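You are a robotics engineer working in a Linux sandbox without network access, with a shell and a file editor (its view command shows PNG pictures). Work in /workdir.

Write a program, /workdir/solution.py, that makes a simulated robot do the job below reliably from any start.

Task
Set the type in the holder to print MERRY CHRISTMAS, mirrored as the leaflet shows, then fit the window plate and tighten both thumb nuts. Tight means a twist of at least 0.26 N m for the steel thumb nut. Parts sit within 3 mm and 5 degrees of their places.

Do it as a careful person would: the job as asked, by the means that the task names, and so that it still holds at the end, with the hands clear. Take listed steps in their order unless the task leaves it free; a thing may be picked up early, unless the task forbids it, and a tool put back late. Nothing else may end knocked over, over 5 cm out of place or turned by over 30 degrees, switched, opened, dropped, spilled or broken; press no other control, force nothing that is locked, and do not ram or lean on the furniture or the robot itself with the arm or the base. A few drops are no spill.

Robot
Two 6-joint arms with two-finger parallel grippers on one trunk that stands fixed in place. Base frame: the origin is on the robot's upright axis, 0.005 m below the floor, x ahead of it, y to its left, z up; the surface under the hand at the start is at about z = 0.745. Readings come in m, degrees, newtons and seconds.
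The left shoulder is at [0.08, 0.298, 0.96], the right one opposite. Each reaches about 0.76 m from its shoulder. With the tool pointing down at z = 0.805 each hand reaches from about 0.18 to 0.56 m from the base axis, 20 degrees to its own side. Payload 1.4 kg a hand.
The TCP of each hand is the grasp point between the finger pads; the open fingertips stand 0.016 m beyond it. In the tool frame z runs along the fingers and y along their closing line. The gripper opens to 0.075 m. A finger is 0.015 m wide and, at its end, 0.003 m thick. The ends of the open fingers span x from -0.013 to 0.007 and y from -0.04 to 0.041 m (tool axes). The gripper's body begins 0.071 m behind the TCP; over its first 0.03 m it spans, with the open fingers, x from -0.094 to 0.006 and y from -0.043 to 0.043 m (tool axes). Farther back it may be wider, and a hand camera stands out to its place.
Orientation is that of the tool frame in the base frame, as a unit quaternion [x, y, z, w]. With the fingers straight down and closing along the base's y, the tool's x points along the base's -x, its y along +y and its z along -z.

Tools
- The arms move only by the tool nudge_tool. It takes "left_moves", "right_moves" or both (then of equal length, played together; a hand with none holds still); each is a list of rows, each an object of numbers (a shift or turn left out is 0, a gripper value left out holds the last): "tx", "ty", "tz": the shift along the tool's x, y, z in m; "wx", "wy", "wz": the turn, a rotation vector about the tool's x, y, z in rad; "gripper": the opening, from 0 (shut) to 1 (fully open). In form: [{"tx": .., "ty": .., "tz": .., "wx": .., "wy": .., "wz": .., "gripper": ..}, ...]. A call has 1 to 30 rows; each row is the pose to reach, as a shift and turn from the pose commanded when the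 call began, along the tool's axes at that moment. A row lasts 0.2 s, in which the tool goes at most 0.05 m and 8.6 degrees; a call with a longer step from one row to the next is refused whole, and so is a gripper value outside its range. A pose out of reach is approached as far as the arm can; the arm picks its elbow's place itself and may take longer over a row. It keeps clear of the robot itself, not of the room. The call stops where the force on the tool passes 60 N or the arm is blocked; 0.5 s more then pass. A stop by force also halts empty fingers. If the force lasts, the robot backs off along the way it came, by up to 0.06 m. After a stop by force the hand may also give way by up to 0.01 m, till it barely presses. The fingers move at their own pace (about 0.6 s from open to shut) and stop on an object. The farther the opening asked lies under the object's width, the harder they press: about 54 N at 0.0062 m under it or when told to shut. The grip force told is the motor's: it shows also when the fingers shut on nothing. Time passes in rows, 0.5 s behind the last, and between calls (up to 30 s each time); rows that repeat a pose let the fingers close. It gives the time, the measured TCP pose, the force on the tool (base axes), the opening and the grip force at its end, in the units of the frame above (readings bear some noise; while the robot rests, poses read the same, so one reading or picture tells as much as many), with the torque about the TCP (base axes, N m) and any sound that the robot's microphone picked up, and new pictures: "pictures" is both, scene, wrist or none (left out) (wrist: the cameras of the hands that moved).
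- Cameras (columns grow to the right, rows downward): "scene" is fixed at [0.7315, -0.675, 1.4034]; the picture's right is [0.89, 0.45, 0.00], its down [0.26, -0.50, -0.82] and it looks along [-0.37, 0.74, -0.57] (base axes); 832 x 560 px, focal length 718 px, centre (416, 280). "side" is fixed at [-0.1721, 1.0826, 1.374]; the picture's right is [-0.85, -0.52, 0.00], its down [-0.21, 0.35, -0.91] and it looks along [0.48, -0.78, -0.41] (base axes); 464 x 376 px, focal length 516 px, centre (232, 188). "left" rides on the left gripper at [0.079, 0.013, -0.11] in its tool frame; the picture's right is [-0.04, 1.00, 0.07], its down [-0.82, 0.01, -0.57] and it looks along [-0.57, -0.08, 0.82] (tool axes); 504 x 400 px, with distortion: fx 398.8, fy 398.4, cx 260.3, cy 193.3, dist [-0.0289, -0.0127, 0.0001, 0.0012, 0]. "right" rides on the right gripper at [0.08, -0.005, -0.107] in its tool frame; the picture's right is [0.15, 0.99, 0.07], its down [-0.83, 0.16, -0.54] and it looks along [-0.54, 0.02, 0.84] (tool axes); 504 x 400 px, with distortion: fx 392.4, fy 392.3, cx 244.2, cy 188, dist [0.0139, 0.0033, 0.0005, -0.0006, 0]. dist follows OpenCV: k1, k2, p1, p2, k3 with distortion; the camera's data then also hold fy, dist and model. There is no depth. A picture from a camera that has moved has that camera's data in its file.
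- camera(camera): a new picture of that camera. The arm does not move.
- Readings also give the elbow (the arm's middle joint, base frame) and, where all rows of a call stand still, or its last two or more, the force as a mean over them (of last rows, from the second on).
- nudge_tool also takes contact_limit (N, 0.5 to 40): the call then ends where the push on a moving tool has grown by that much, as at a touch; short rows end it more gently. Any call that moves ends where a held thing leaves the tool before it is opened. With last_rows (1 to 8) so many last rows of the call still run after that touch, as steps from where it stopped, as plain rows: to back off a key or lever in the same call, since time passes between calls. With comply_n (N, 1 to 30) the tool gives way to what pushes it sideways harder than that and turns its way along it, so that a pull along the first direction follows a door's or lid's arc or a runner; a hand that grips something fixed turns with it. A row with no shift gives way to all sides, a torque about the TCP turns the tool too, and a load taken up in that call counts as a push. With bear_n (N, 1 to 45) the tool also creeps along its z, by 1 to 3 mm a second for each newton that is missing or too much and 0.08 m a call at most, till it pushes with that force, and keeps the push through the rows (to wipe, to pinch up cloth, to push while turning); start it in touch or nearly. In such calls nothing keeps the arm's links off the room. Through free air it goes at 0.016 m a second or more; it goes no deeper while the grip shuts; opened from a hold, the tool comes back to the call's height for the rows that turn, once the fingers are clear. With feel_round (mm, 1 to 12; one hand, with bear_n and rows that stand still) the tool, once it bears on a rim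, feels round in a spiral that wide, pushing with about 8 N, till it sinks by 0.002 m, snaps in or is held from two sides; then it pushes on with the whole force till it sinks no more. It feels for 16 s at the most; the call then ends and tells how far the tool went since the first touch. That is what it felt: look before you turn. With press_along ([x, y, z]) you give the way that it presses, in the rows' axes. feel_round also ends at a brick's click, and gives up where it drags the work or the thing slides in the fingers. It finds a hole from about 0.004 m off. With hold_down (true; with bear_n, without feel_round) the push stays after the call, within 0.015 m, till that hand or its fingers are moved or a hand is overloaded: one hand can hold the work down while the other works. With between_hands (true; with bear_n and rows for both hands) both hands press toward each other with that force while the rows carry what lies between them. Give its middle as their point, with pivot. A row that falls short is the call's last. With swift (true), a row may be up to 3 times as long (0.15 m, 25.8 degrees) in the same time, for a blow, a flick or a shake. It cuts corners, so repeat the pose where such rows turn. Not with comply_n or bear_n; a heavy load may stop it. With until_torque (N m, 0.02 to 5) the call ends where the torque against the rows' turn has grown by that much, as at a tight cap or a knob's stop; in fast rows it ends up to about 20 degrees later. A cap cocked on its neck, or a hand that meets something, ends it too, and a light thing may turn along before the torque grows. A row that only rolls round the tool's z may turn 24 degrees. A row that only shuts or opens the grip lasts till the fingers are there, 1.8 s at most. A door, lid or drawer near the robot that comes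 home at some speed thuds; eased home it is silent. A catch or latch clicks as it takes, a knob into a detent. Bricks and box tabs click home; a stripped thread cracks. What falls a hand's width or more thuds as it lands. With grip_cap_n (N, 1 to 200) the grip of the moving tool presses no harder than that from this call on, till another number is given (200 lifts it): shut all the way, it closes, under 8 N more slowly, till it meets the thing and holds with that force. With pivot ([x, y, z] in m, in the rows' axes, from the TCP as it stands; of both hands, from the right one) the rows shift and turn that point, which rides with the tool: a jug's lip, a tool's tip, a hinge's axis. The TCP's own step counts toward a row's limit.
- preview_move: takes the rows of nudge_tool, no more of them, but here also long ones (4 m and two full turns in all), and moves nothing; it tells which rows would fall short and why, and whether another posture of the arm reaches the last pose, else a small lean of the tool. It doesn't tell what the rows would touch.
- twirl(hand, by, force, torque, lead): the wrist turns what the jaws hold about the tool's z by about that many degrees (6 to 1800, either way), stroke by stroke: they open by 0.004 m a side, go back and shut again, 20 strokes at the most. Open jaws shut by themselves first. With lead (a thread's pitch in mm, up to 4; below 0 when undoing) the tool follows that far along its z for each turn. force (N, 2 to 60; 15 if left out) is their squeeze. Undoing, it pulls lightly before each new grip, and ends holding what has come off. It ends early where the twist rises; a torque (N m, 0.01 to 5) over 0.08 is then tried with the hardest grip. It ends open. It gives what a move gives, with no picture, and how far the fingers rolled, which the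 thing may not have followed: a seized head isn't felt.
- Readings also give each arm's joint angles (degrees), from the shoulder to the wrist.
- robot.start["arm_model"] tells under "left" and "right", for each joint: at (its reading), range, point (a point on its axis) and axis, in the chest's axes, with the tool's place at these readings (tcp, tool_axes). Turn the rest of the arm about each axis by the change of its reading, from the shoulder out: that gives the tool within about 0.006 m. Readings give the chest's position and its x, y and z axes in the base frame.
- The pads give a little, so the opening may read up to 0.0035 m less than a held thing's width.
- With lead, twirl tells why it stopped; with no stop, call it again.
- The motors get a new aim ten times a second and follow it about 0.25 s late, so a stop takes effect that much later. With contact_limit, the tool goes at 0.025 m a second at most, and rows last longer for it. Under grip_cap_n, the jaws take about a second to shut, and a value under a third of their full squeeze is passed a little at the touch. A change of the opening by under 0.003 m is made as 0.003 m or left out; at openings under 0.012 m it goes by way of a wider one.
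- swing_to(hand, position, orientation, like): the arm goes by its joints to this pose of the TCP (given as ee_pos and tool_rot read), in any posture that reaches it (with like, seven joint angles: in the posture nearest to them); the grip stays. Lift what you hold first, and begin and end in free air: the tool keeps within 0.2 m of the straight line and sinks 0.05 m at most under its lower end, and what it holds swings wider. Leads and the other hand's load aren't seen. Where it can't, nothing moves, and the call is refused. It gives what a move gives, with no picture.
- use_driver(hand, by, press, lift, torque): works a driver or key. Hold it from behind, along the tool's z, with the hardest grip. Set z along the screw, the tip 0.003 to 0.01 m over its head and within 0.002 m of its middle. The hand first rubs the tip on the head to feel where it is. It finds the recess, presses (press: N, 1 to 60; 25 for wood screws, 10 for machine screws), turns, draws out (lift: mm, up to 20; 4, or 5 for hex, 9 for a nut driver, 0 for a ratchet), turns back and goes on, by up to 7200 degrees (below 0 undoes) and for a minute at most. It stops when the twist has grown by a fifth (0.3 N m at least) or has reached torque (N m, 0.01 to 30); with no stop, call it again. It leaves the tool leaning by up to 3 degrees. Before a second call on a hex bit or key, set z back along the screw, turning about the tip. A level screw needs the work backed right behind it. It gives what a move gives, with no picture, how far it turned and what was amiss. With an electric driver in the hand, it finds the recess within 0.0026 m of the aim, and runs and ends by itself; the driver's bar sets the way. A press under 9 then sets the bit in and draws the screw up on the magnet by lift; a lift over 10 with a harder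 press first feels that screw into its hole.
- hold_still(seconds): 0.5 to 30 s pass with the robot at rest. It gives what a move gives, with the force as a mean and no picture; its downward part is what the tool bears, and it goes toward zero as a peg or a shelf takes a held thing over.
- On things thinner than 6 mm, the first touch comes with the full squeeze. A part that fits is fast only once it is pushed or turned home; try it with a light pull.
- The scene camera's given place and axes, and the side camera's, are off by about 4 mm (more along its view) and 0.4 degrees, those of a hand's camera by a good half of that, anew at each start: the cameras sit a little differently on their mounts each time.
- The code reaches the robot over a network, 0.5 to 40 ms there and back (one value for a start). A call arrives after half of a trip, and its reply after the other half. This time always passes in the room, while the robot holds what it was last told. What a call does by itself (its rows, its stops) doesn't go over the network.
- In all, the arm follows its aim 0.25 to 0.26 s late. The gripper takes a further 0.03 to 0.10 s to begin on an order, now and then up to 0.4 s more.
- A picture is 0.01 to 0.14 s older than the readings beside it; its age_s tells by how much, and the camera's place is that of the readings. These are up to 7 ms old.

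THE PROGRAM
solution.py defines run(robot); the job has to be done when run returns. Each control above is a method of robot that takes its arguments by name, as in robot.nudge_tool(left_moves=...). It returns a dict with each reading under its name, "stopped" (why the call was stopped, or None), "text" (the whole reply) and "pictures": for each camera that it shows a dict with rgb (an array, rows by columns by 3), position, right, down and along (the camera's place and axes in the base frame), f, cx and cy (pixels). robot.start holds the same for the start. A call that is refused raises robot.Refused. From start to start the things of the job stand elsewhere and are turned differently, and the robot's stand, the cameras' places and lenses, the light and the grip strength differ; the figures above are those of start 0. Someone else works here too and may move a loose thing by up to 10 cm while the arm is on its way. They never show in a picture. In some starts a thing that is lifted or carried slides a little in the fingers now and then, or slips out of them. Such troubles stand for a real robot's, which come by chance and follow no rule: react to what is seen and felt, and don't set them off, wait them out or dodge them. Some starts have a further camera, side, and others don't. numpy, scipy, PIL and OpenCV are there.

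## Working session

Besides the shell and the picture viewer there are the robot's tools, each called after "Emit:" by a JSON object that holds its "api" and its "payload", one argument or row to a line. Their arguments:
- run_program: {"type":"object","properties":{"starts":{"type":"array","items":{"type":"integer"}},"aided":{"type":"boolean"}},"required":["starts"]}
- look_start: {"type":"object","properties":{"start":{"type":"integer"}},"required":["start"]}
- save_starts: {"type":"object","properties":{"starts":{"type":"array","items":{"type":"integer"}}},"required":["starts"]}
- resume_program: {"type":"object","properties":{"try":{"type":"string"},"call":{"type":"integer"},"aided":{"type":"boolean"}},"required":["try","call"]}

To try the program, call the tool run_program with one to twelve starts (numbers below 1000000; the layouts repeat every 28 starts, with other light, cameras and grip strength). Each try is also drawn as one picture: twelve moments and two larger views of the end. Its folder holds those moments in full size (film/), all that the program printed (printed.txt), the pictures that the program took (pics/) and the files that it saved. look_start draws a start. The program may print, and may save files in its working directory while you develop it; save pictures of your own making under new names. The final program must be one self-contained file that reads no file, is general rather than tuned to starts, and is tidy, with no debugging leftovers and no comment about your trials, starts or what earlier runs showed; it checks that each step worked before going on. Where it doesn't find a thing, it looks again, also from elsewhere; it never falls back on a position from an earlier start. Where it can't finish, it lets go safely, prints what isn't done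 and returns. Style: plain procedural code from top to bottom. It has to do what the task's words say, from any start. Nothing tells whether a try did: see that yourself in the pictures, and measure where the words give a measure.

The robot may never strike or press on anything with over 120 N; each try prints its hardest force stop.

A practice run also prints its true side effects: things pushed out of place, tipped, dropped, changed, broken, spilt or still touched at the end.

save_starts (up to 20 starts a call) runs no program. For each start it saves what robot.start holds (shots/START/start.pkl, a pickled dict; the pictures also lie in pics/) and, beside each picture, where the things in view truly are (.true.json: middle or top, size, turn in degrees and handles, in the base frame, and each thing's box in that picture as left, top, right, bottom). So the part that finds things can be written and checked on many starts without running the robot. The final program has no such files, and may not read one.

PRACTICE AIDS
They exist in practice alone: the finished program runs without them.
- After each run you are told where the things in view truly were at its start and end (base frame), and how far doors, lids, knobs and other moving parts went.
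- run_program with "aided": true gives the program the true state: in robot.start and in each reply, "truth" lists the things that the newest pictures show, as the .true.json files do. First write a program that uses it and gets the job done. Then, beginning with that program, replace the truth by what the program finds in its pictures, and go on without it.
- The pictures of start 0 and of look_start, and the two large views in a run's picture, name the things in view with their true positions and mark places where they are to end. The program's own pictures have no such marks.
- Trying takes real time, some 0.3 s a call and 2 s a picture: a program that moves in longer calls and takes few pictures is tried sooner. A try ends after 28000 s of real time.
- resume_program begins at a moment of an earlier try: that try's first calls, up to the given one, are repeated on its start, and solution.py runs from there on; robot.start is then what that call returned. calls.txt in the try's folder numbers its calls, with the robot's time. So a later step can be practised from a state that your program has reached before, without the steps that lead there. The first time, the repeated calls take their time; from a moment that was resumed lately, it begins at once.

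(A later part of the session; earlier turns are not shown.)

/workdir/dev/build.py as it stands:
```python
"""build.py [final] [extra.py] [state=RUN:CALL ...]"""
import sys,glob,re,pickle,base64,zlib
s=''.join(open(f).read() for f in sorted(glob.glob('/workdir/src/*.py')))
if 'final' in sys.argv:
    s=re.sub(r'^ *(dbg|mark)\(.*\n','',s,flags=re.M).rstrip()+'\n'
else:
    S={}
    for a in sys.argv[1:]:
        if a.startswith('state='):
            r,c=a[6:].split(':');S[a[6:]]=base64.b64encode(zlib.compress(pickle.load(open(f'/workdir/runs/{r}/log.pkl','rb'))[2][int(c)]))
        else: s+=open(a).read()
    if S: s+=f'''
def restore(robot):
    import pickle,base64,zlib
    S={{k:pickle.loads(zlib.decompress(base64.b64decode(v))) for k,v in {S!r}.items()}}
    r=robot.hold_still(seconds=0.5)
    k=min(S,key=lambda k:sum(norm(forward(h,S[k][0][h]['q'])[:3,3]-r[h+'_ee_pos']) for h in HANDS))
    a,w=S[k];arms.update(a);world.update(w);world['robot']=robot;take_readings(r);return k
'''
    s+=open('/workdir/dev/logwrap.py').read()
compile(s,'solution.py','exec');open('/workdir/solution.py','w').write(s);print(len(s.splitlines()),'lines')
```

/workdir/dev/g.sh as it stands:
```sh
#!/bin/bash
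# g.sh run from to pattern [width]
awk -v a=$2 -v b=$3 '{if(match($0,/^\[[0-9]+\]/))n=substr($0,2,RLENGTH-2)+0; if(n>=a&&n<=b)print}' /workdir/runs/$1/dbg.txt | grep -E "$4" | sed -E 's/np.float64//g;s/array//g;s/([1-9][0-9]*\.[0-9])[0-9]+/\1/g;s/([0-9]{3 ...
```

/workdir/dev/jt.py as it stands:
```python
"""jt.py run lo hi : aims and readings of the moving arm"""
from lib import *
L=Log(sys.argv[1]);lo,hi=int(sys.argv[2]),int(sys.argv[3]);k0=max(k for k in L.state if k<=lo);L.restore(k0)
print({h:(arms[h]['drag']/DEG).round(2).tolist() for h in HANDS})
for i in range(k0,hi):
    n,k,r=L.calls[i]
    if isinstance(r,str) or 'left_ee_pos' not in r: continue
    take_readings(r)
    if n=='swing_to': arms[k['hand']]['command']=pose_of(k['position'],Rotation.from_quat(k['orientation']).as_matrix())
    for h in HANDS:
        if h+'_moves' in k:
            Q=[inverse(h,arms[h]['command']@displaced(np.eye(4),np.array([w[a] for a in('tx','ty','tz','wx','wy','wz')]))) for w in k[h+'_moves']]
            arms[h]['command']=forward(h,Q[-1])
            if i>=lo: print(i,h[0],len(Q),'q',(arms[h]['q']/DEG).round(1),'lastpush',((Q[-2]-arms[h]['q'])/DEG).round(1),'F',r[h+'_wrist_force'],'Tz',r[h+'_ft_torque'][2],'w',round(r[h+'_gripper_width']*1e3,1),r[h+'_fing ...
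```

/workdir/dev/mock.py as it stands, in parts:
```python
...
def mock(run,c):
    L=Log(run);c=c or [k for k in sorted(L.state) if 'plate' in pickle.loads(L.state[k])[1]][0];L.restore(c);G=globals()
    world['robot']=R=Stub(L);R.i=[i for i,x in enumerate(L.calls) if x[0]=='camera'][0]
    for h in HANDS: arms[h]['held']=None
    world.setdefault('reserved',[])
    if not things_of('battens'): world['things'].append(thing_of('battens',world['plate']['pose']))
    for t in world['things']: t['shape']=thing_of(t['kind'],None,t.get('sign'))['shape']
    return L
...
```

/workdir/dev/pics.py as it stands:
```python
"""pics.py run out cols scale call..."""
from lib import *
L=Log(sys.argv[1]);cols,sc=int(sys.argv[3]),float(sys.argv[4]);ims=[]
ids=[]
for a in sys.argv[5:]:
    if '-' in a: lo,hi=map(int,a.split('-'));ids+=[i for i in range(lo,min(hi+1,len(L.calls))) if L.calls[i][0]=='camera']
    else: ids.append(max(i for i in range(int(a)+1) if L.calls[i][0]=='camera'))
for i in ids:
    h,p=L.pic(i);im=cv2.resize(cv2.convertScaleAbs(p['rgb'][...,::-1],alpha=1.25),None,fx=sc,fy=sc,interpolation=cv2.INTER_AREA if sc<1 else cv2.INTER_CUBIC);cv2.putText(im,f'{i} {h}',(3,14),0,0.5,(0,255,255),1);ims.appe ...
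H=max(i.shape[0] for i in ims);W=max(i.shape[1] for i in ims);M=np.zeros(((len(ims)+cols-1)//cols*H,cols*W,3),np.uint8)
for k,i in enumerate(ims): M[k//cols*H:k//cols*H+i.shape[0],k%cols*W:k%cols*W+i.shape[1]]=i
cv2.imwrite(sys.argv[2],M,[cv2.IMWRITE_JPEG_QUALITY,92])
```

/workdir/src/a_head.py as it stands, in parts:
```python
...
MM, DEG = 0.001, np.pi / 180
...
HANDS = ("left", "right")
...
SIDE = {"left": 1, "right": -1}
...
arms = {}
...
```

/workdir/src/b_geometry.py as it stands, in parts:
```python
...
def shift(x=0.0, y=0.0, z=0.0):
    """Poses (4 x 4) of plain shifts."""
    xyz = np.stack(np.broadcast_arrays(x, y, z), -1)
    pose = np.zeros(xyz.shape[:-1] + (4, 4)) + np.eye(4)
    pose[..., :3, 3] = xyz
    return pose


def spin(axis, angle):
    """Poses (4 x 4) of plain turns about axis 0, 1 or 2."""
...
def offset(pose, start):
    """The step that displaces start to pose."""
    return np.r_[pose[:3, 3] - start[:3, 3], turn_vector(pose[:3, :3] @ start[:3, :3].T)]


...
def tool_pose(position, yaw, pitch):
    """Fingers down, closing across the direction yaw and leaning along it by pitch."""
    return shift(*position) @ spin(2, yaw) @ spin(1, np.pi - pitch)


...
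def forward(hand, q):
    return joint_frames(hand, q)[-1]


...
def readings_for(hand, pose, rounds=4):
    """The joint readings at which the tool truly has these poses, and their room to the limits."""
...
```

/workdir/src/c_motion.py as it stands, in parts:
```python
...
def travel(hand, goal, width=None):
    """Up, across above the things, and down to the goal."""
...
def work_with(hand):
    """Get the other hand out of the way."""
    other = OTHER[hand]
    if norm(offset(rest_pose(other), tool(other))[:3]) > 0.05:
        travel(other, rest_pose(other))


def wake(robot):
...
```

```bash
cd /workdir/dev; python pics.py 021_start4 /tmp/a.png 4 0.8 1901 1912 1924 1928 2067 2073 2104 2112 2118 2131 2136 2156; python jt.py 021_start4 1912 1925 | tr -s ' ' | cut -c1-170;  python jt.py 021_start4 2104 2123 | tr -s ' '| cut -c1-170
```

```text
{'left': [[0.0, -0.12, 0.0, 0.02, 0.02, 0.11], [-0.0, 0.02, 0.0, 0.14, -0.18, -0.04]], 'right': [[0.01, 0.29, -0.21, 0.6, -0.6, -0.42], [0.07, 0.6, -0.14, 0.6, -0.18, -0.
1912 r 4 q [ 39.8 24.1 32.5 -55.1 1.9 110.3] lastpush [-0.5 1.9 -0.3 -1. 1. 0.7] F [1.3, 1.0, -1.8] Tz -0.04 w 25.5 22.0 tip [ 329.6 -117.7 784.3]
1913 r 3 q [ 39.8 24.1 32.5 -55.1 2.3 110.5] lastpush [ 0. 0.1 -0.3 -0.9 1.1 0.9] F [1.8, 1.6, -0.8] Tz -0.02 w 25.5 22.3 tip [ 328.9 -116.5 783.9]
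1914 r 3 q [ 39.9 24.1 32.5 -55.1 2.3 110.6] lastpush [-0.1 0.1 -0.3 -0.9 0.7 0.6] F [0.6, 0.5, -1.1] Tz -0.03 w 25.5 22.6 tip [ 328.9 -116.4 783.8]
1915 r 3 q [ 39.9 24.1 32.5 -55.1 2.3 110.6] lastpush [ 0.1 0.1 -0.3 -1. 0.8 -1.5] F [1.5, 0.9, -1.7] Tz 0.04 w 25.5 22.6 tip [ 328.9 -116.4 783.8]
1916 r 3 q [ 39.9 24.1 32.5 -55.1 2.3 110.5] lastpush [ 0.1 0.1 -0.3 -1. 0.8 -1.4] F [1.5, 0.7, -1.7] Tz 0.04 w 25.5 22.3 tip [ 328.9 -116.4 783.8]
1917 r 3 q [ 39.9 24.1 32.5 -55.1 2.3 110.5] lastpush [ 0.1 0.1 -0.3 -1.1 0.9 -1.2] F [0.8, 1.7, -1.3] Tz 0.0 w 25.5 22.3 tip [ 328.9 -116.4 783.8]
1918 r 5 q [ 40.2 24.7 32.3 -55.4 1.6 109.5] lastpush [ 0.4 2.4 -1.3 -1.3 -0.9 -1.3] F [0.1, -0.5, 1.2] Tz -0.01 w 25.5 22.8 tip [ 329.9 -117.3 782.1]
1919 r 18 q [ 34.1 35.1 15.3 -47.6 1.4 4.1] lastpush [ 0.4 1.6 -0.6 -0.5 -0.5 3.6] F [-6.4, -2.6, 2.5] Tz 0.1 w 25.5 22.5 tip [ 322.1 -119.6 781.6]
1920 r 16 q [ 25.2 26.7 29.5 -55.6 1.5 -98.4] lastpush [-0.5 -0.4 -1.1 -0.5 -0.2 4.2] F [5.8, 2.7, -3.1] Tz 0.06 w 25.5 22.2 tip [ 333.8 -115.1 780.6]
1921 r 5 q [ 25.6 25.1 32.4 -56.5 1.5 -109. ] lastpush [ 0.5 -1.3 0.4 -0.8 -0.1 -0.8] F [-0.5, 0.0, -1.2] Tz -0.12 w 25.5 21.9 tip [ 330.3 -118.4 779.5]
1922 r 8 q [ 25.4 23.7 32.1 -54.2 1.5 -109. ] lastpush [ 0.1 -1.2 -1.1 0.9 -0.1 -0.3] F [0.0, -0.5, -1.2] Tz -0.01 w 25.5 22.6 tip [ 327.2 -119.9 787.4]
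1924 r 22 q [ 31.8 8. 39.2 -43.6 1.5 -4.3] lastpush [ 0.2 1.5 -1.7 0.3 0.6 -4.2] F [-3.7, -3.3, -1.1] Tz -0.05 w 25.5 22.2 tip [ 233.1 -184.5 839.5]
{'left': [[0.0, -0.12, 0.0, -0.01, 0.09, 0.11], [-0.0, 0.02, 0.0, 0.14, -0.12, -0.03]], 'right': [[0.03, 0.1, -0.21, 0.16, -0.33, -0.31], [0.07, 0.6, -0.14, 0.35, 0.02, -
2104 l 4 q [-23.3 33.2 18.6 -48.3 -3.6 106.4] lastpush [-0. 1.3 -0.1 -0.7 -1.1 -1. ] F [0.1, -1.2, -1.0] Tz -0.01 w 25.2 22.4 tip [370.6 105. 783.1]
2105 l 3 q [-23.2 33.2 18.6 -48. -3.4 106.6] lastpush [-0. -0.5 -0.2 1.5 0.7 1.1] F [1.7, -0.9, -1.4] Tz 0.0 w 25.2 22.9 tip [369.6 105.8 782.9]
2106 l 5 q [-23.4 33.6 19.6 -49.6 -3.2 107.1] lastpush [-0.4 1.2 0.4 -0.5 0.4 1. ] F [-1.8, 1.3, -0.7] Tz 0.04 w 25.2 22.6 tip [369. 106.6 777.4]
2107 l 17 q [-29.6 43.8 1.4 -41.9 -2.2 7.6] lastpush [ 0.6 1.2 -0.8 1.2 0.1 3.7] F [-5.7, 2.6, 1.3] Tz 0.08 w 25.2 22.9 tip [366.5 105.8 774.9]
2108 l 16 q [-37.4 35.2 16.8 -48.8 -2.2 -97.2] lastpush [-0.5 -1.1 -1.1 -0.8 0.5 4.3] F [5.1, -3.4, -3.1] Tz 0.12 w 25.2 23.1 tip [369.2 104. 774.5]
2109 l 5 q [ -37. 33.5 19.8 -50.6 -2. -108.5] lastpush [ 0.5 -2. 0.7 -0.6 0.3 -0.2] F [1.0, -0.8, -0.3] Tz -0.08 w 25.2 22.8 tip [368.9 103.5 774.7]
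2110 l 8 q [ -37.1 33. 19.8 -49.3 -2.1 -108.5] lastpush [-0. -2.4 -1.1 1.4 0.2 0.1] F [-0.7, 0.1, -4.2] Tz 0.03 w 25.2 23.0 tip [366. 105.6 777.7]
2112 l 6 q [ -37.2 33.5 19.8 -49.9 -2.1 -108.5] lastpush [ 0. 1.1 -0.2 -1.5 0.4 0.2] F [0.1, 0.3, -0.7] Tz -0.01 w 25.2 22.6 tip [366.7 105. 775.1]
2113 l 3 q [ -37.2 33.5 19.8 -49.9 -2.1 -108.5] lastpush [ 0. -0.4 -0.2 -0.5 0.3 0.2] F [0.1, -0.5, -0.3] Tz -0.04 w 37.1 0.1 tip [366.7 104.9 775.1]
2114 l 17 q [-31.5 44.3 2.5 -43. -1.9 -7.6] lastpush [-0.4 1. -0.9 1. 0.3 -4. ] F [-6.9, 3.4, 3.1] Tz -0.06 w 37.1 0.0 tip [361.9 107.3 767.6]
2115 l 16 q [-23.8 35.3 17.9 -50.7 -2. 98.1] lastpush [ 0.7 -0.9 -1. -0.2 0.3 -4.8] F [6.1, -2.3, -2.5] Tz -0.08 w 37.1 0.1 tip [371.5 103.5 771.1]
2116 l 5 q [-23.9 33.8 21.1 -52. -2. 108.5] lastpush [-0.6 -1.8 0.7 -0.5 0.3 0.7] F [0.0, 0.4, -0.1] Tz 0.04 w 37.1 0.2 tip [368.2 107.1 769.6]
2118 l 3 q [-24. 34. 21.1 -52.5 -1. 107.8] lastpush [ 0.1 1.6 -0.1 -0.6 1.1 -1.3] F [1.0, -0.4, 0.3] Tz -0.03 w 37.1 0.0 tip [370.4 109.1 768.2]
2119 l 3 q [-24.1 34.4 21.1 -52. -1.2 107.7] lastpush [ 0.1 1.3 -0.1 1.1 -1.2 -0.7] F [0.5, -1.4, -0.8] Tz -0.02 w 37.1 0.2 tip [366.8 109.8 765.8]
2120 l 3 q [-24. 34.4 21.1 -52. -1.2 107.7] lastpush [ 0. -0.5 -0.1 0. -0.2 0.1] F [1.2, -0.1, 0.6] Tz 0.05 w 34.3 6.8 tip [366.8 109.8 765.8]
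2121 l 3 q [-24.1 34.4 21.1 -52. -1.2 107.8] lastpush [ 0.1 -0.5 -0.1 0. -0.1 -0. ] F [1.9, -0.1, -0.6] Tz 0.0 w 38.4 0.2 tip [366.7 109.6 765.8]
2122 l 7 q [-24. 28.2 18.5 -43. -1.1 107.7] lastpush [ 0.1 -1.9 -1.4 1.3 -0.1 0.1] F [1.6, -0.9, 0.2] Tz -0.03 w 38.4 0.0 tip [364.6 110.5 810.4]
```

View /tmp/a.png

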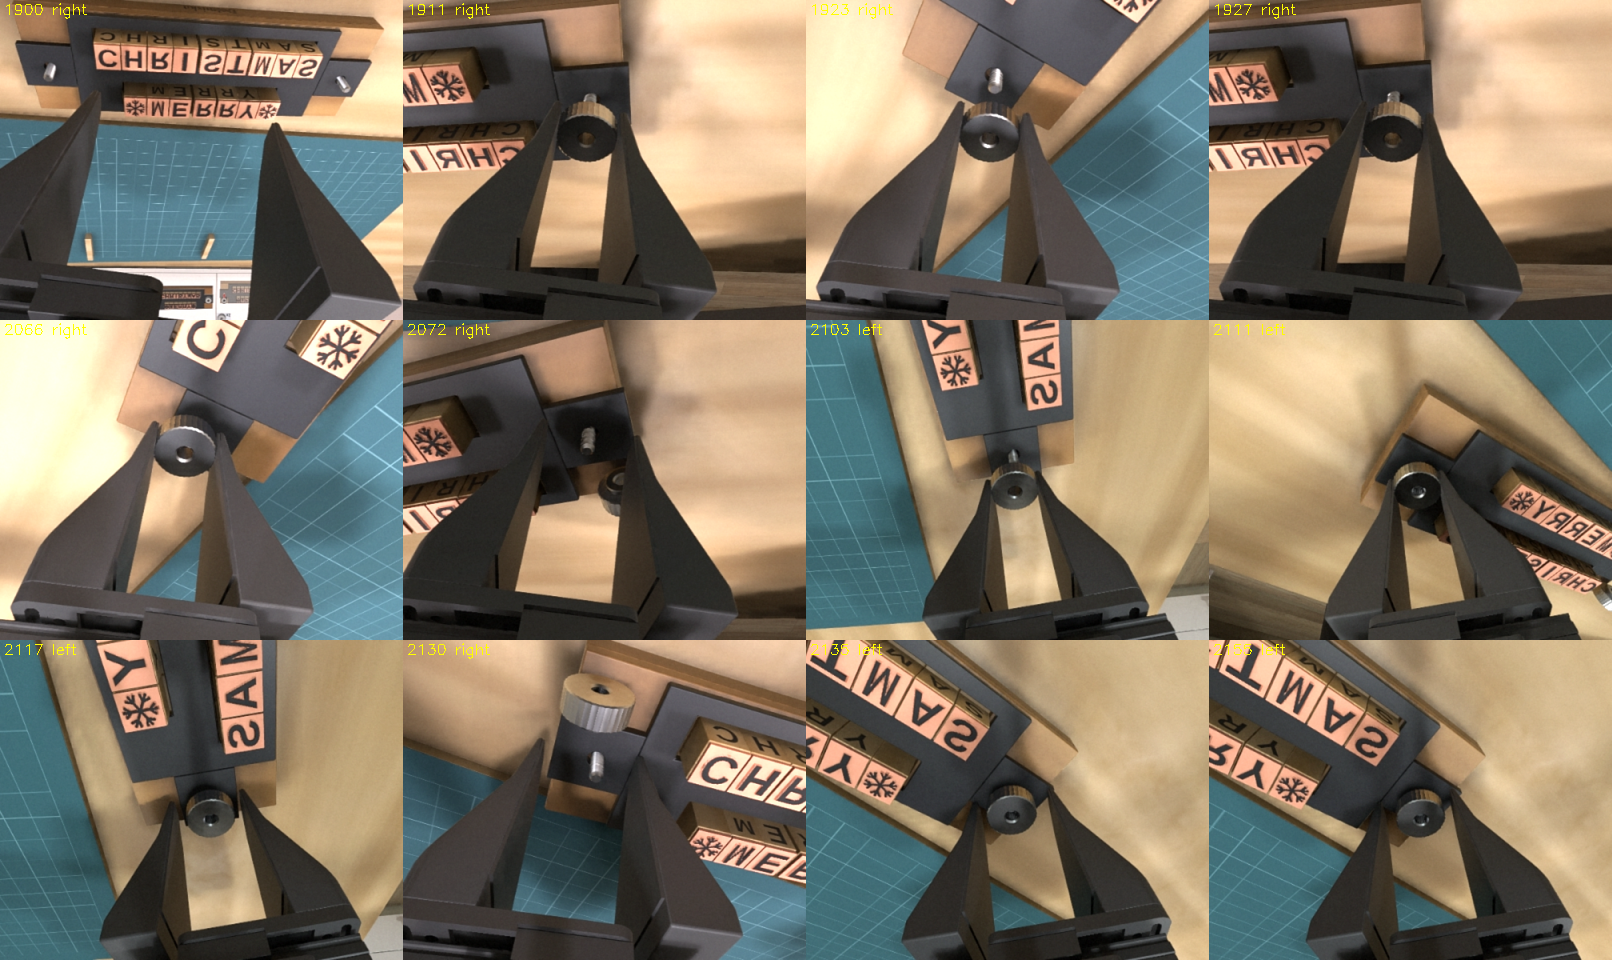

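```bash
cd /workdir; grep -c REFUSED runs/021_start*/dbg.txt | tr '\n' ' '; P="TAKE|sinks|PULL|STOP|NUT|stroke |again|twist|started|AGAIN"; for a in "1 1209 1621" "6 1015 1700"; do echo == $a; dev/g.sh 021_start$a "$P" 90 | sed 's/confirm //' | tr '\n' ';' | cut -c1-3800; echo; done; cd dev; python jt.py 021_start1 1209 1209;python jt.py 021_start6 1209 1209
```

```text
runs/021_start1/dbg.txt:0 runs/021_start11/dbg.txt:0 runs/021_start16/dbg.txt:0 runs/021_start23/dbg.txt:1 runs/021_start4/dbg.txt:0 runs/021_start6/dbg.txt:0 runs/021_start8/dbg.txt:0 runs/021_start9/dbg.txt:1 == 1 1209 1621
[1317] TAKE nut None [693 -288 753] right 0.48 to [380 -300 740] lean 40;[1332] TAKE nut None [386 -299 745] right 0.00 to [366 -113 780] lean 8.5e-07;[1345] sinks [-0.93 -0.67 1.1];[1358] sinks [0.16 -0.47 1.0];[1369] sinks [-0.49 -0.52 1.3];[1381] sinks [-1.9 -1.4 -0.78];[1404] again [380 -359 760] None;[1437] TAKE nut None [638 147 753] left 0.43 to [440 320 740] lean 35;[1453] TAKE nut None [443 319 745] left 0.00 to [310 108 779] lean 0;[1469] TAKE nut None [315 202 744] left 0.00 to [310 108 779] lean 8.5e-07;[1484] TAKE nut None [315 202 744] left 0.00 to [310 108 779] lean 0;[1499] TAKE nut None [314 203 744] left 0.00 to [310 108 779] lean 0;[1515] TAKE nut None [313 202 744] left 0.00 to [310 108 779] lean 0;[1530] TAKE nut None [313 202 744] left 0.00 to [310 108 779] lean 0;[1545] TAKE nut None [315 202 744] left 0.00 to [310 108 779] lean 8.5e-07;[1560] TAKE nut None [313 203 744] left 0.00 to [310 108 779] lean 0;[1576] TAKE nut None [315 201 744] left 0.00 to [310 108 779] lean 8.5e-07;[1591] TAKE nut None [314 201 744] left 0.00 to [310 108 779] lean 0;[1606] TAKE nut None [316 203 744] left 0.00 to [310 108 779] lean 0;

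== 6 1015 1700
[1015] TAKE nut None [591 -302 753] right 1.1 to [324 -117 779] lean 0;[1031] sinks [1.9 0.86 -0.16];[1042] sinks [1.3 -0.29 -0.31];[1054] sinks [2.2 0.35 1.3];[1066] sinks [1.0 0.18 2.7];[1077] sinks [0.98 -1.0 2.7];[1092] sinks [0.47 2.0 2.4];[1103] TAKE nut None [318 -220 745] right 0.00 to [326 -117 782] lean 0;[1117] sinks [2.2 0.03 -0.68];[1131] sinks [0.08 0.82 -0.47];[1147] TAKE nut None [278 -440 745] right 0.00 to [326 -116 782] lean 0;[1162] sinks [0.15 0.2 -0.86];[1176] sinks [0.46 0.38 -0.08];[1187] sinks [0.38 -0.6 -0.53];[1198] sinks [-0.61 0.76 0.89];[1203] PULLED [-0.13 8.4 6.5] 9.9;[1211] sinks [0.25 -0.28 3.4];[1227] TAKE nut None [281 -443 745] right 0.01 to [327 -117 782] lean 0;[1241] sinks [-1.2 1.3 0.77];[1256] sinks [-0.64 0.12 0.23];[1261] PULLED [1.0 4.1 6.1] 9.5;[1268] sinks [0.29 -0.78 -0.04];[1282] sinks [1.0 -1.1 0.03];[1287] PULLED [0.42 5.2 6.3] 11.1;[1295] sinks [1.2 0.11 -0.1];[1306] sinks [0.05 0.08 -0.11];[1317] TAKE nut None [318 -221 745] right 0.00 to [326 -117 782] lean 0;[1330] sinks [-0.03 -0.63 -0.24];[1341] sinks [0.42 0.11 1.4];[1354] sinks [-0.11 0.14 -0.12];[1365] sinks [-0. -0.55 1.4];[1377] sinks [-0.51 0.03 0.18];[1391] sinks [-0.02 -0.37 -0.12];[1402] TAKE nut None [318 -220 745] right 0.00 to [327 -117 782] lean 8.5e-07;[1416] sinks [-1.8 0.88 -0.2];[1428] sinks [-1.8 1.9 2.8];[1443] sinks [-1.8 1.4 2.5];[1458] sinks [-1.1 -0.27 -1.3];[1463] PULLED [-1.6 0.38 -5.7] 5.6;[1465] MARK started;[1469] NUT 0.24 9;[1474] stroke -0.89 [-0.14 -0.02 -0.19 -0.47 -0.41 1.0] [-1.7 1.7 -4.0];[1479] NUT 0.30 7.6;[1485] stroke -0.38 [0.14 -0.04 -0.19 -0.65 -0.02 0.45] [-2.0 -0.39 -5.1];[1490] NUT 0.40 7.4;[1495] stroke -0.68 [0.01 -0.11 0.02 -1.2 0.26 0.84] [-2.8 -1.2 -6.8];[1500] NUT 0.38 7.2;[1505] stroke -0.78 [-0.12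 0.09 -0.35 -0.74 0.15 0.94] [-2.7 -0.9 -5.9];[1510] NUT 0.46 6;[1515] stroke -0.80 [0.25 -0.01 -0.38 -0.63 0.19 0.64] [-2.0 -2.5 -7.9];[1520] NUT 0.48 5.8;[1525] stroke -0.82 [0.03 0.06 -0.31 -0.81 0.18 0.85] [-2.4 -1.6 -4.5];[1530] NUT 0.53 5;[1535] stroke -1.0 [0.25 -0.01 -0.29 -0.94 0.29 0.84] [-2.3 -3.0 -7.7];[1540] NUT 0.51 4.4;[1545] stroke -0.76 [0.14 -0.04 -0.14 -1.1 0.38 0.64] [-2.4 -3.2 -6.7];[1550] NUT 0.46 4.8;[1553] STOPPED stopped in row 11 (right hand): the held thing left the tool; the commanded;[1554] stroke 50.3 [0.03 -0.01 0.01 0.01 0.07 -0.09] [7.9 -1.8 -5.6];[1558] NUT 0.25 6.6;[1563] FIND ALL AGAIN;[1668] FIND ALL AGAIN;

{'left': [[-0.35, 0.04, 0.1, 0.01, 0.24, 0.36], [0.0, 0.42, 0.48, 0.56, 0.52, 0.02]], 'right': [[0.06, -0.31, 0.0, 0.18, -0.04, 0.12], [0.0, 0.04, 0.0, 0.1, -0.03, -0.21]]}
{'left': [[-0.03, -0.03, -0.07, 0.1, 0.16, 0.07], [0.03, 0.11, -0.04, 0.01, 0.38, -0.09]], 'right': [[0.18, -0.39, 0.0, -0.05, -0.37, -0.3], [0.14, -0.08, 0.03, 0.33, -0.1, -0.09]]}
```

```bash
cd /workdir/dev; python pics.py 021_start1 /tmp/a.png 4 0.8 1342 1351 1386 1390; python pics.py 021_start6 /tmp/b.png 4 0.8 1028 1036 1168 1203 1463 1469 1550 1558; python -c "
import cv2,numpy as np
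cv2.imwrite('/tmp/a.png',np.vstack([cv2.imread('/tmp/a.png'),cv2.imread('/tmp/b.png')]))"; ./g.sh 021_start1 1340 1404 "confirm|held|sinks" | tr '\n' ';'; echo; ./g.sh 021_start6 1150 1190 "confirm|held|sinks" | tr '\n' ';';python jt.py 021_start6 1160 1168 | tr -s ' '| cut -c1-170
```

```text
[1341] held 0.42 [-1.5 -0.69 0.02 -0.19 0.19 -0.];[1341] confirm holder 0.64 [1. 1.9 -0.52 0.03 -0.3 0.27];[1345] sinks [-0.93 -0.67 1.1];[1350] held 0.55 [-0.01 -0.01 -0.04 -0.14 -0.45 0.];[1350] confirm holder 0.27 [-1.7 0.66 -0.85 0.04 0.47 0.92];[1354] held 0.33 [-0.25 -0.03 0.02 -0.08 0.08 -0.];[1354] confirm holder 0.64 [0.01 0.19 0.15 0.08 0.06 -0.04];[1358] sinks [0.16 -0.47 1.0];[1363] held 0.55 [0.22 0.1 -0.05 -0.01 -0.47 0.];[1363] confirm holder 0.27 [-0.58 0.76 -0.05 -0.01 0.1 0.1];[1367] held 0.35 [-0.33 -0.18 0.02 -0.03 0.07 -0.];[1367] confirm holder 0.64 [0.53 -0.53 -0.34 -0. -0.04 -0.04];[1369] sinks [-0.49 -0.52 1.3];[1374] held 0.55 [0.29 0.13 -0.02 -0.05 -0.25 0.];[1374] confirm holder 0.25 [-1.9 1.1 -0.29 -0.03 0.44 0.9];[1378] held 0.34 [0.9 -0.31 0.05 -0.04 0.36 -0.];[1378] confirm holder 0.64 [-0.02 -0.01 -0.09 -0.01 0.06 -0.03];[1381] sinks [-1.9 -1.4 -0.78];[1386] held 0.57 [0.19 0.48 -0.03 0.16 -0.26 0.01];[1386] confirm holder 0.33 [-2.5 -0.66 1.5 -0.16 -0.09 -0.08];[1390] held 0.42 [3.6 -0.25 0.03 0.06 0.07 0.];[1390] confirm holder 0.02 [0.01 -8.8 -3.1 0.09 -0.03 -0.32];[1393] held 0.58 [-3.3 0.39 -0.05 0.2 -0.38 0.01];[1397] confirm nut 0.31 [9.2 -3.2 0.01 0.04 0.16 -0.];
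[1156] held 0.44 [-1.9 1.1 0.05 0.1 0.59 -0.];[1156] confirm holder 0.66 [0.68 -0.88 -0.1 -0.04 -0.02 -0.02];[1162] sinks [0.15 0.2 -0.86];[1167] held 0.54 [0.37 -0.36 -0.1 -0.01 -1.0 0.];[1167] confirm holder 0.32 [-1.5 2.4 -0.62 0.04 -1. -0.16];[1171] held 0.35 [-0.51 -0.71 -0.01 -0.18 -0.04 -0.];[1171] confirm holder 0.66 [-0.02 -0.07 0.12 0.03 0.07 -0.11];[1176] sinks [0.46 0.38 -0.08];[1181] held 0.52 [0.43 0.66 -0.07 0.04 -0.73 0.];[1181] confirm holder 0.31 [-2.4 3.4 -0.63 0.07 -1.0 0.08];[1185] held 0.36 [-0.58 -0.77 -0. -0.01 0.05 -0.];[1185] confirm holder 0.66 [0.32 -0.15 -0.12 -0.08 -0.03 -0.05];[1187] sinks [0.38 -0.6 -0.53];{'left': [[-0.03, -0.03, -0.07, 0.1, 0.16, 0.07], [0.03, 0.11, -0.04, 0.01, 0.38, -0.09]], 'right': [[0.18, -0.39, 0.0, -0.05, -0.37, -0.3], [0.14, -0.08, 0.03, 0.33, -0.
1160 r 3 q [ 39.9 23.8 29.4 -50.2 -0.7 108. ] lastpush [ 0.1 -0.5 -0.1 -1.1 0.8 1. ] F [0.8, 1.0, -1.9] Tz 0.03 w 25.2 20.7 tip [ 329.1 -118.5 787.5]
1161 r 6 q [ 40.5 24.9 30.1 -52. -1.4 107.9] lastpush [ 0.3 0.8 0.9 -1.1 -1. -0.3] F [-1.0, -1.1, -0.3] Tz 0.04 w 25.2 21.2 tip [ 329.8 -118.5 780.5]
1162 r 17 q [ 34.1 35. 13.3 -45.3 -1.2 7.4] lastpush [ 0.7 1. -0.1 -0.2 -0.2 3.6] F [-5.8, -2.5, 1.3] Tz 0.08 w 25.2 20.7 tip [ 327.6 -119.2 780.6]
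1163 r 16 q [ 25.6 26.2 27.9 -52.4 -1.1 -97.9] lastpush [-0.6 -0.7 -0.7 -0.8 0.1 4.6] F [5.7, 2.4, -2.2] Tz 0.1 w 25.2 20.8 tip [ 334.4 -115.1 780.5]
1164 r 5 q [ 25.9 24.5 30.6 -53.4 -1.2 -108.6] lastpush [ 0.5 -1.7 1.1 -1. 0.2 -0.7] F [-0.8, 0.0, 0.3] Tz -0.09 w 25.2 20.9 tip [ 333.2 -117.5 780.3]
1165 r 8 q [ 25.7 23.2 29.6 -51.4 -1.1 -108.4] lastpush [ 0.2 -1.7 -0.4 0.7 0.1 -0.2] F [2.0, 0.8, -0.1] Tz -0.01 w 25.2 21.5 tip [ 334.9 -116.7 790.4]
1167 r 21 q [ 32.4 8.3 35.7 -42.1 -1.9 -8.4] lastpush [-0. 0.4 -0.7 0.4 -0.7 -3.7] F [-3.5, -3.4, -0.5] Tz -0.09 w 25.2 20.9 tip [ 244.6 -171.9 840.7]
```

View /tmp/a.png

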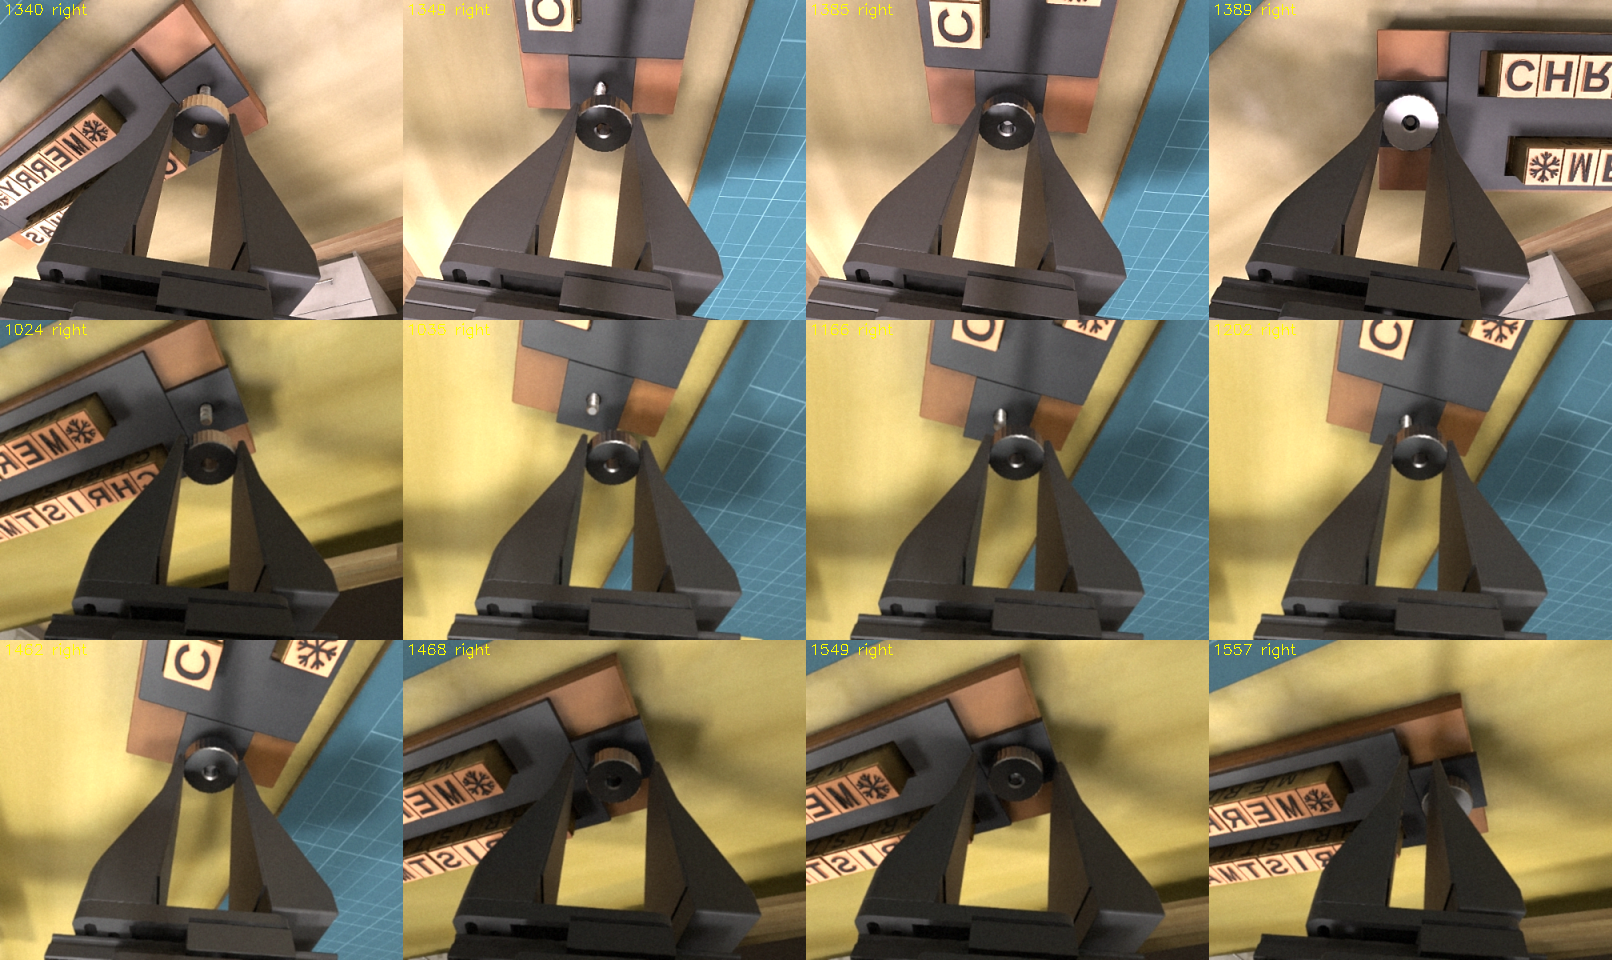

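```bash
cd /workdir
cat > dev/e9.py <<'E'
def run(robot):
    import pickle
    wake(robot);rng=np.random.default_rng(1);D=[];R=robot._r
    for h in HANDS:
        work_with(h);travel(h,tool_pose((0.42,0.3*SIDE[h],0.9),0,0.2));n=0
        while n<450:
            p=shift(rng.uniform(.14,.42),SIDE[h]*rng.uniform(-.25,.35),rng.uniform(.76,1.05))@spin(2,rng.uniform(-3,3))@spin(0,rng.normal(0,.25))@spin(1,np.pi-rng.uniform(-30,55)*DEG)
            q,room=readings_for(h,p)
            if room<0.02 or abs(q[0])>1.6: continue
            n+=1;Q=np.linspace(arms[h]['aim'],q,21)[1:];back=inv(arms[h]['command'])
            rows=[dict(zip(("tx","ty","tz","wx","wy","wz"),offset(back@P,np.eye(4)).tolist())) for P in forward(h,Q)]
            try: t=R.preview_move(**{h+'_moves':rows})['text']
            except R.Refused as e: t='REFUSED '+str(e)
            D.append((h,Q,t))
    pickle.dump(D,open('prev.pkl','wb'))
E
python dev/build.py dev/e9.py
```

```text
2308 lines
```

Emit:
{"api": "run_program", "payload": {
  "starts": [4],
  "aided": true
}}

```text
start 4: the program ran to its end; ended at 27 s after 906 calls; force stops 0; side effects: none; picture: runs/022_start4/film.png
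truly, at the start (base frame, m): wooden type holder middle [0.514, -0.075, 0.758], turned -108.0 degrees; snowflake type block middle [0.306, -0.024, 0.746], turned 153.0 degrees; letter m type block middle [0.565, -0.352, 0.753], turned 157.0 degrees; letter e type block middle [0.588, 0.253, 0.753], turned 151.0 degrees; letter r type block middle [0.356, 0.118, 0.746], turned 154.0 degrees; letter r type block middle [0.322, -0.193, 0.746], turned 81.0 degrees; letter y type block middle [0.282, -0.231, 0.746], turned -74.0 degrees; snowflake type block middle [0.453, 0.037, 0.753], turned 69.0 degrees; letter c type block middle [0.616, 0.264, 0.753], turned -16.0 degrees; letter h type block middle [0.396, -0.142, 0.753], turned 120.0 degrees; letter r type block middle [0.444, -0.035, 0.753], turned 97.0 degrees; letter i type block middle [0.421, -0.088, 0.753], turned 7.0 degrees; letter s type block middle [0.407, -0.27, 0.753], turned 110.0 degrees; letter t type block middle [0.522, 0.256, 0.753], turned 72.0 degrees; letter m type block middle [0.386, -0.039, 0.746], turned 89.0 degrees; letter a type block middle [0.714, 0.136, 0.753], turned -60.0 degrees
truly, at the end (base frame, m): wooden type holder middle [0.514, -0.075, 0.758], turned -108.0 degrees; snowflake type block middle [0.306, -0.024, 0.746], turned 153.0 degrees; letter m type block middle [0.565, -0.352, 0.753], turned 157.0 degrees; letter e type block middle [0.588, 0.253, 0.753], turned 151.0 degrees; letter r type block middle [0.356, 0.118, 0.746], turned 154.0 degrees; letter r type block middle [0.322, -0.193, 0.746], turned 81.0 degrees; letter y type block middle [0.282, -0.231, 0.746], turned -74.0 degrees; snowflake type block middle [0.453, 0.037, 0.753], turned 69.0 degrees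; letter c type block middle [0.616, 0.264, 0.753], turned -16.0 degrees; letter h type block middle [0.396, -0.142, 0.753], turned 120.0 degrees; letter r type block middle [0.444, -0.035, 0.753], turned 97.0 degrees; letter i type block middle [0.421, -0.088, 0.753], turned 7.0 degrees; letter s type block middle [0.407, -0.27, 0.753], turned 110.0 degrees; letter t type block middle [0.522, 0.256, 0.753], turned 72.0 degrees; letter m type block middle [0.386, -0.039, 0.746], turned 89.0 degrees; letter a type block middle [0.714, 0.136, 0.753], turned -60.0 degrees
real 71 cpu 6
```

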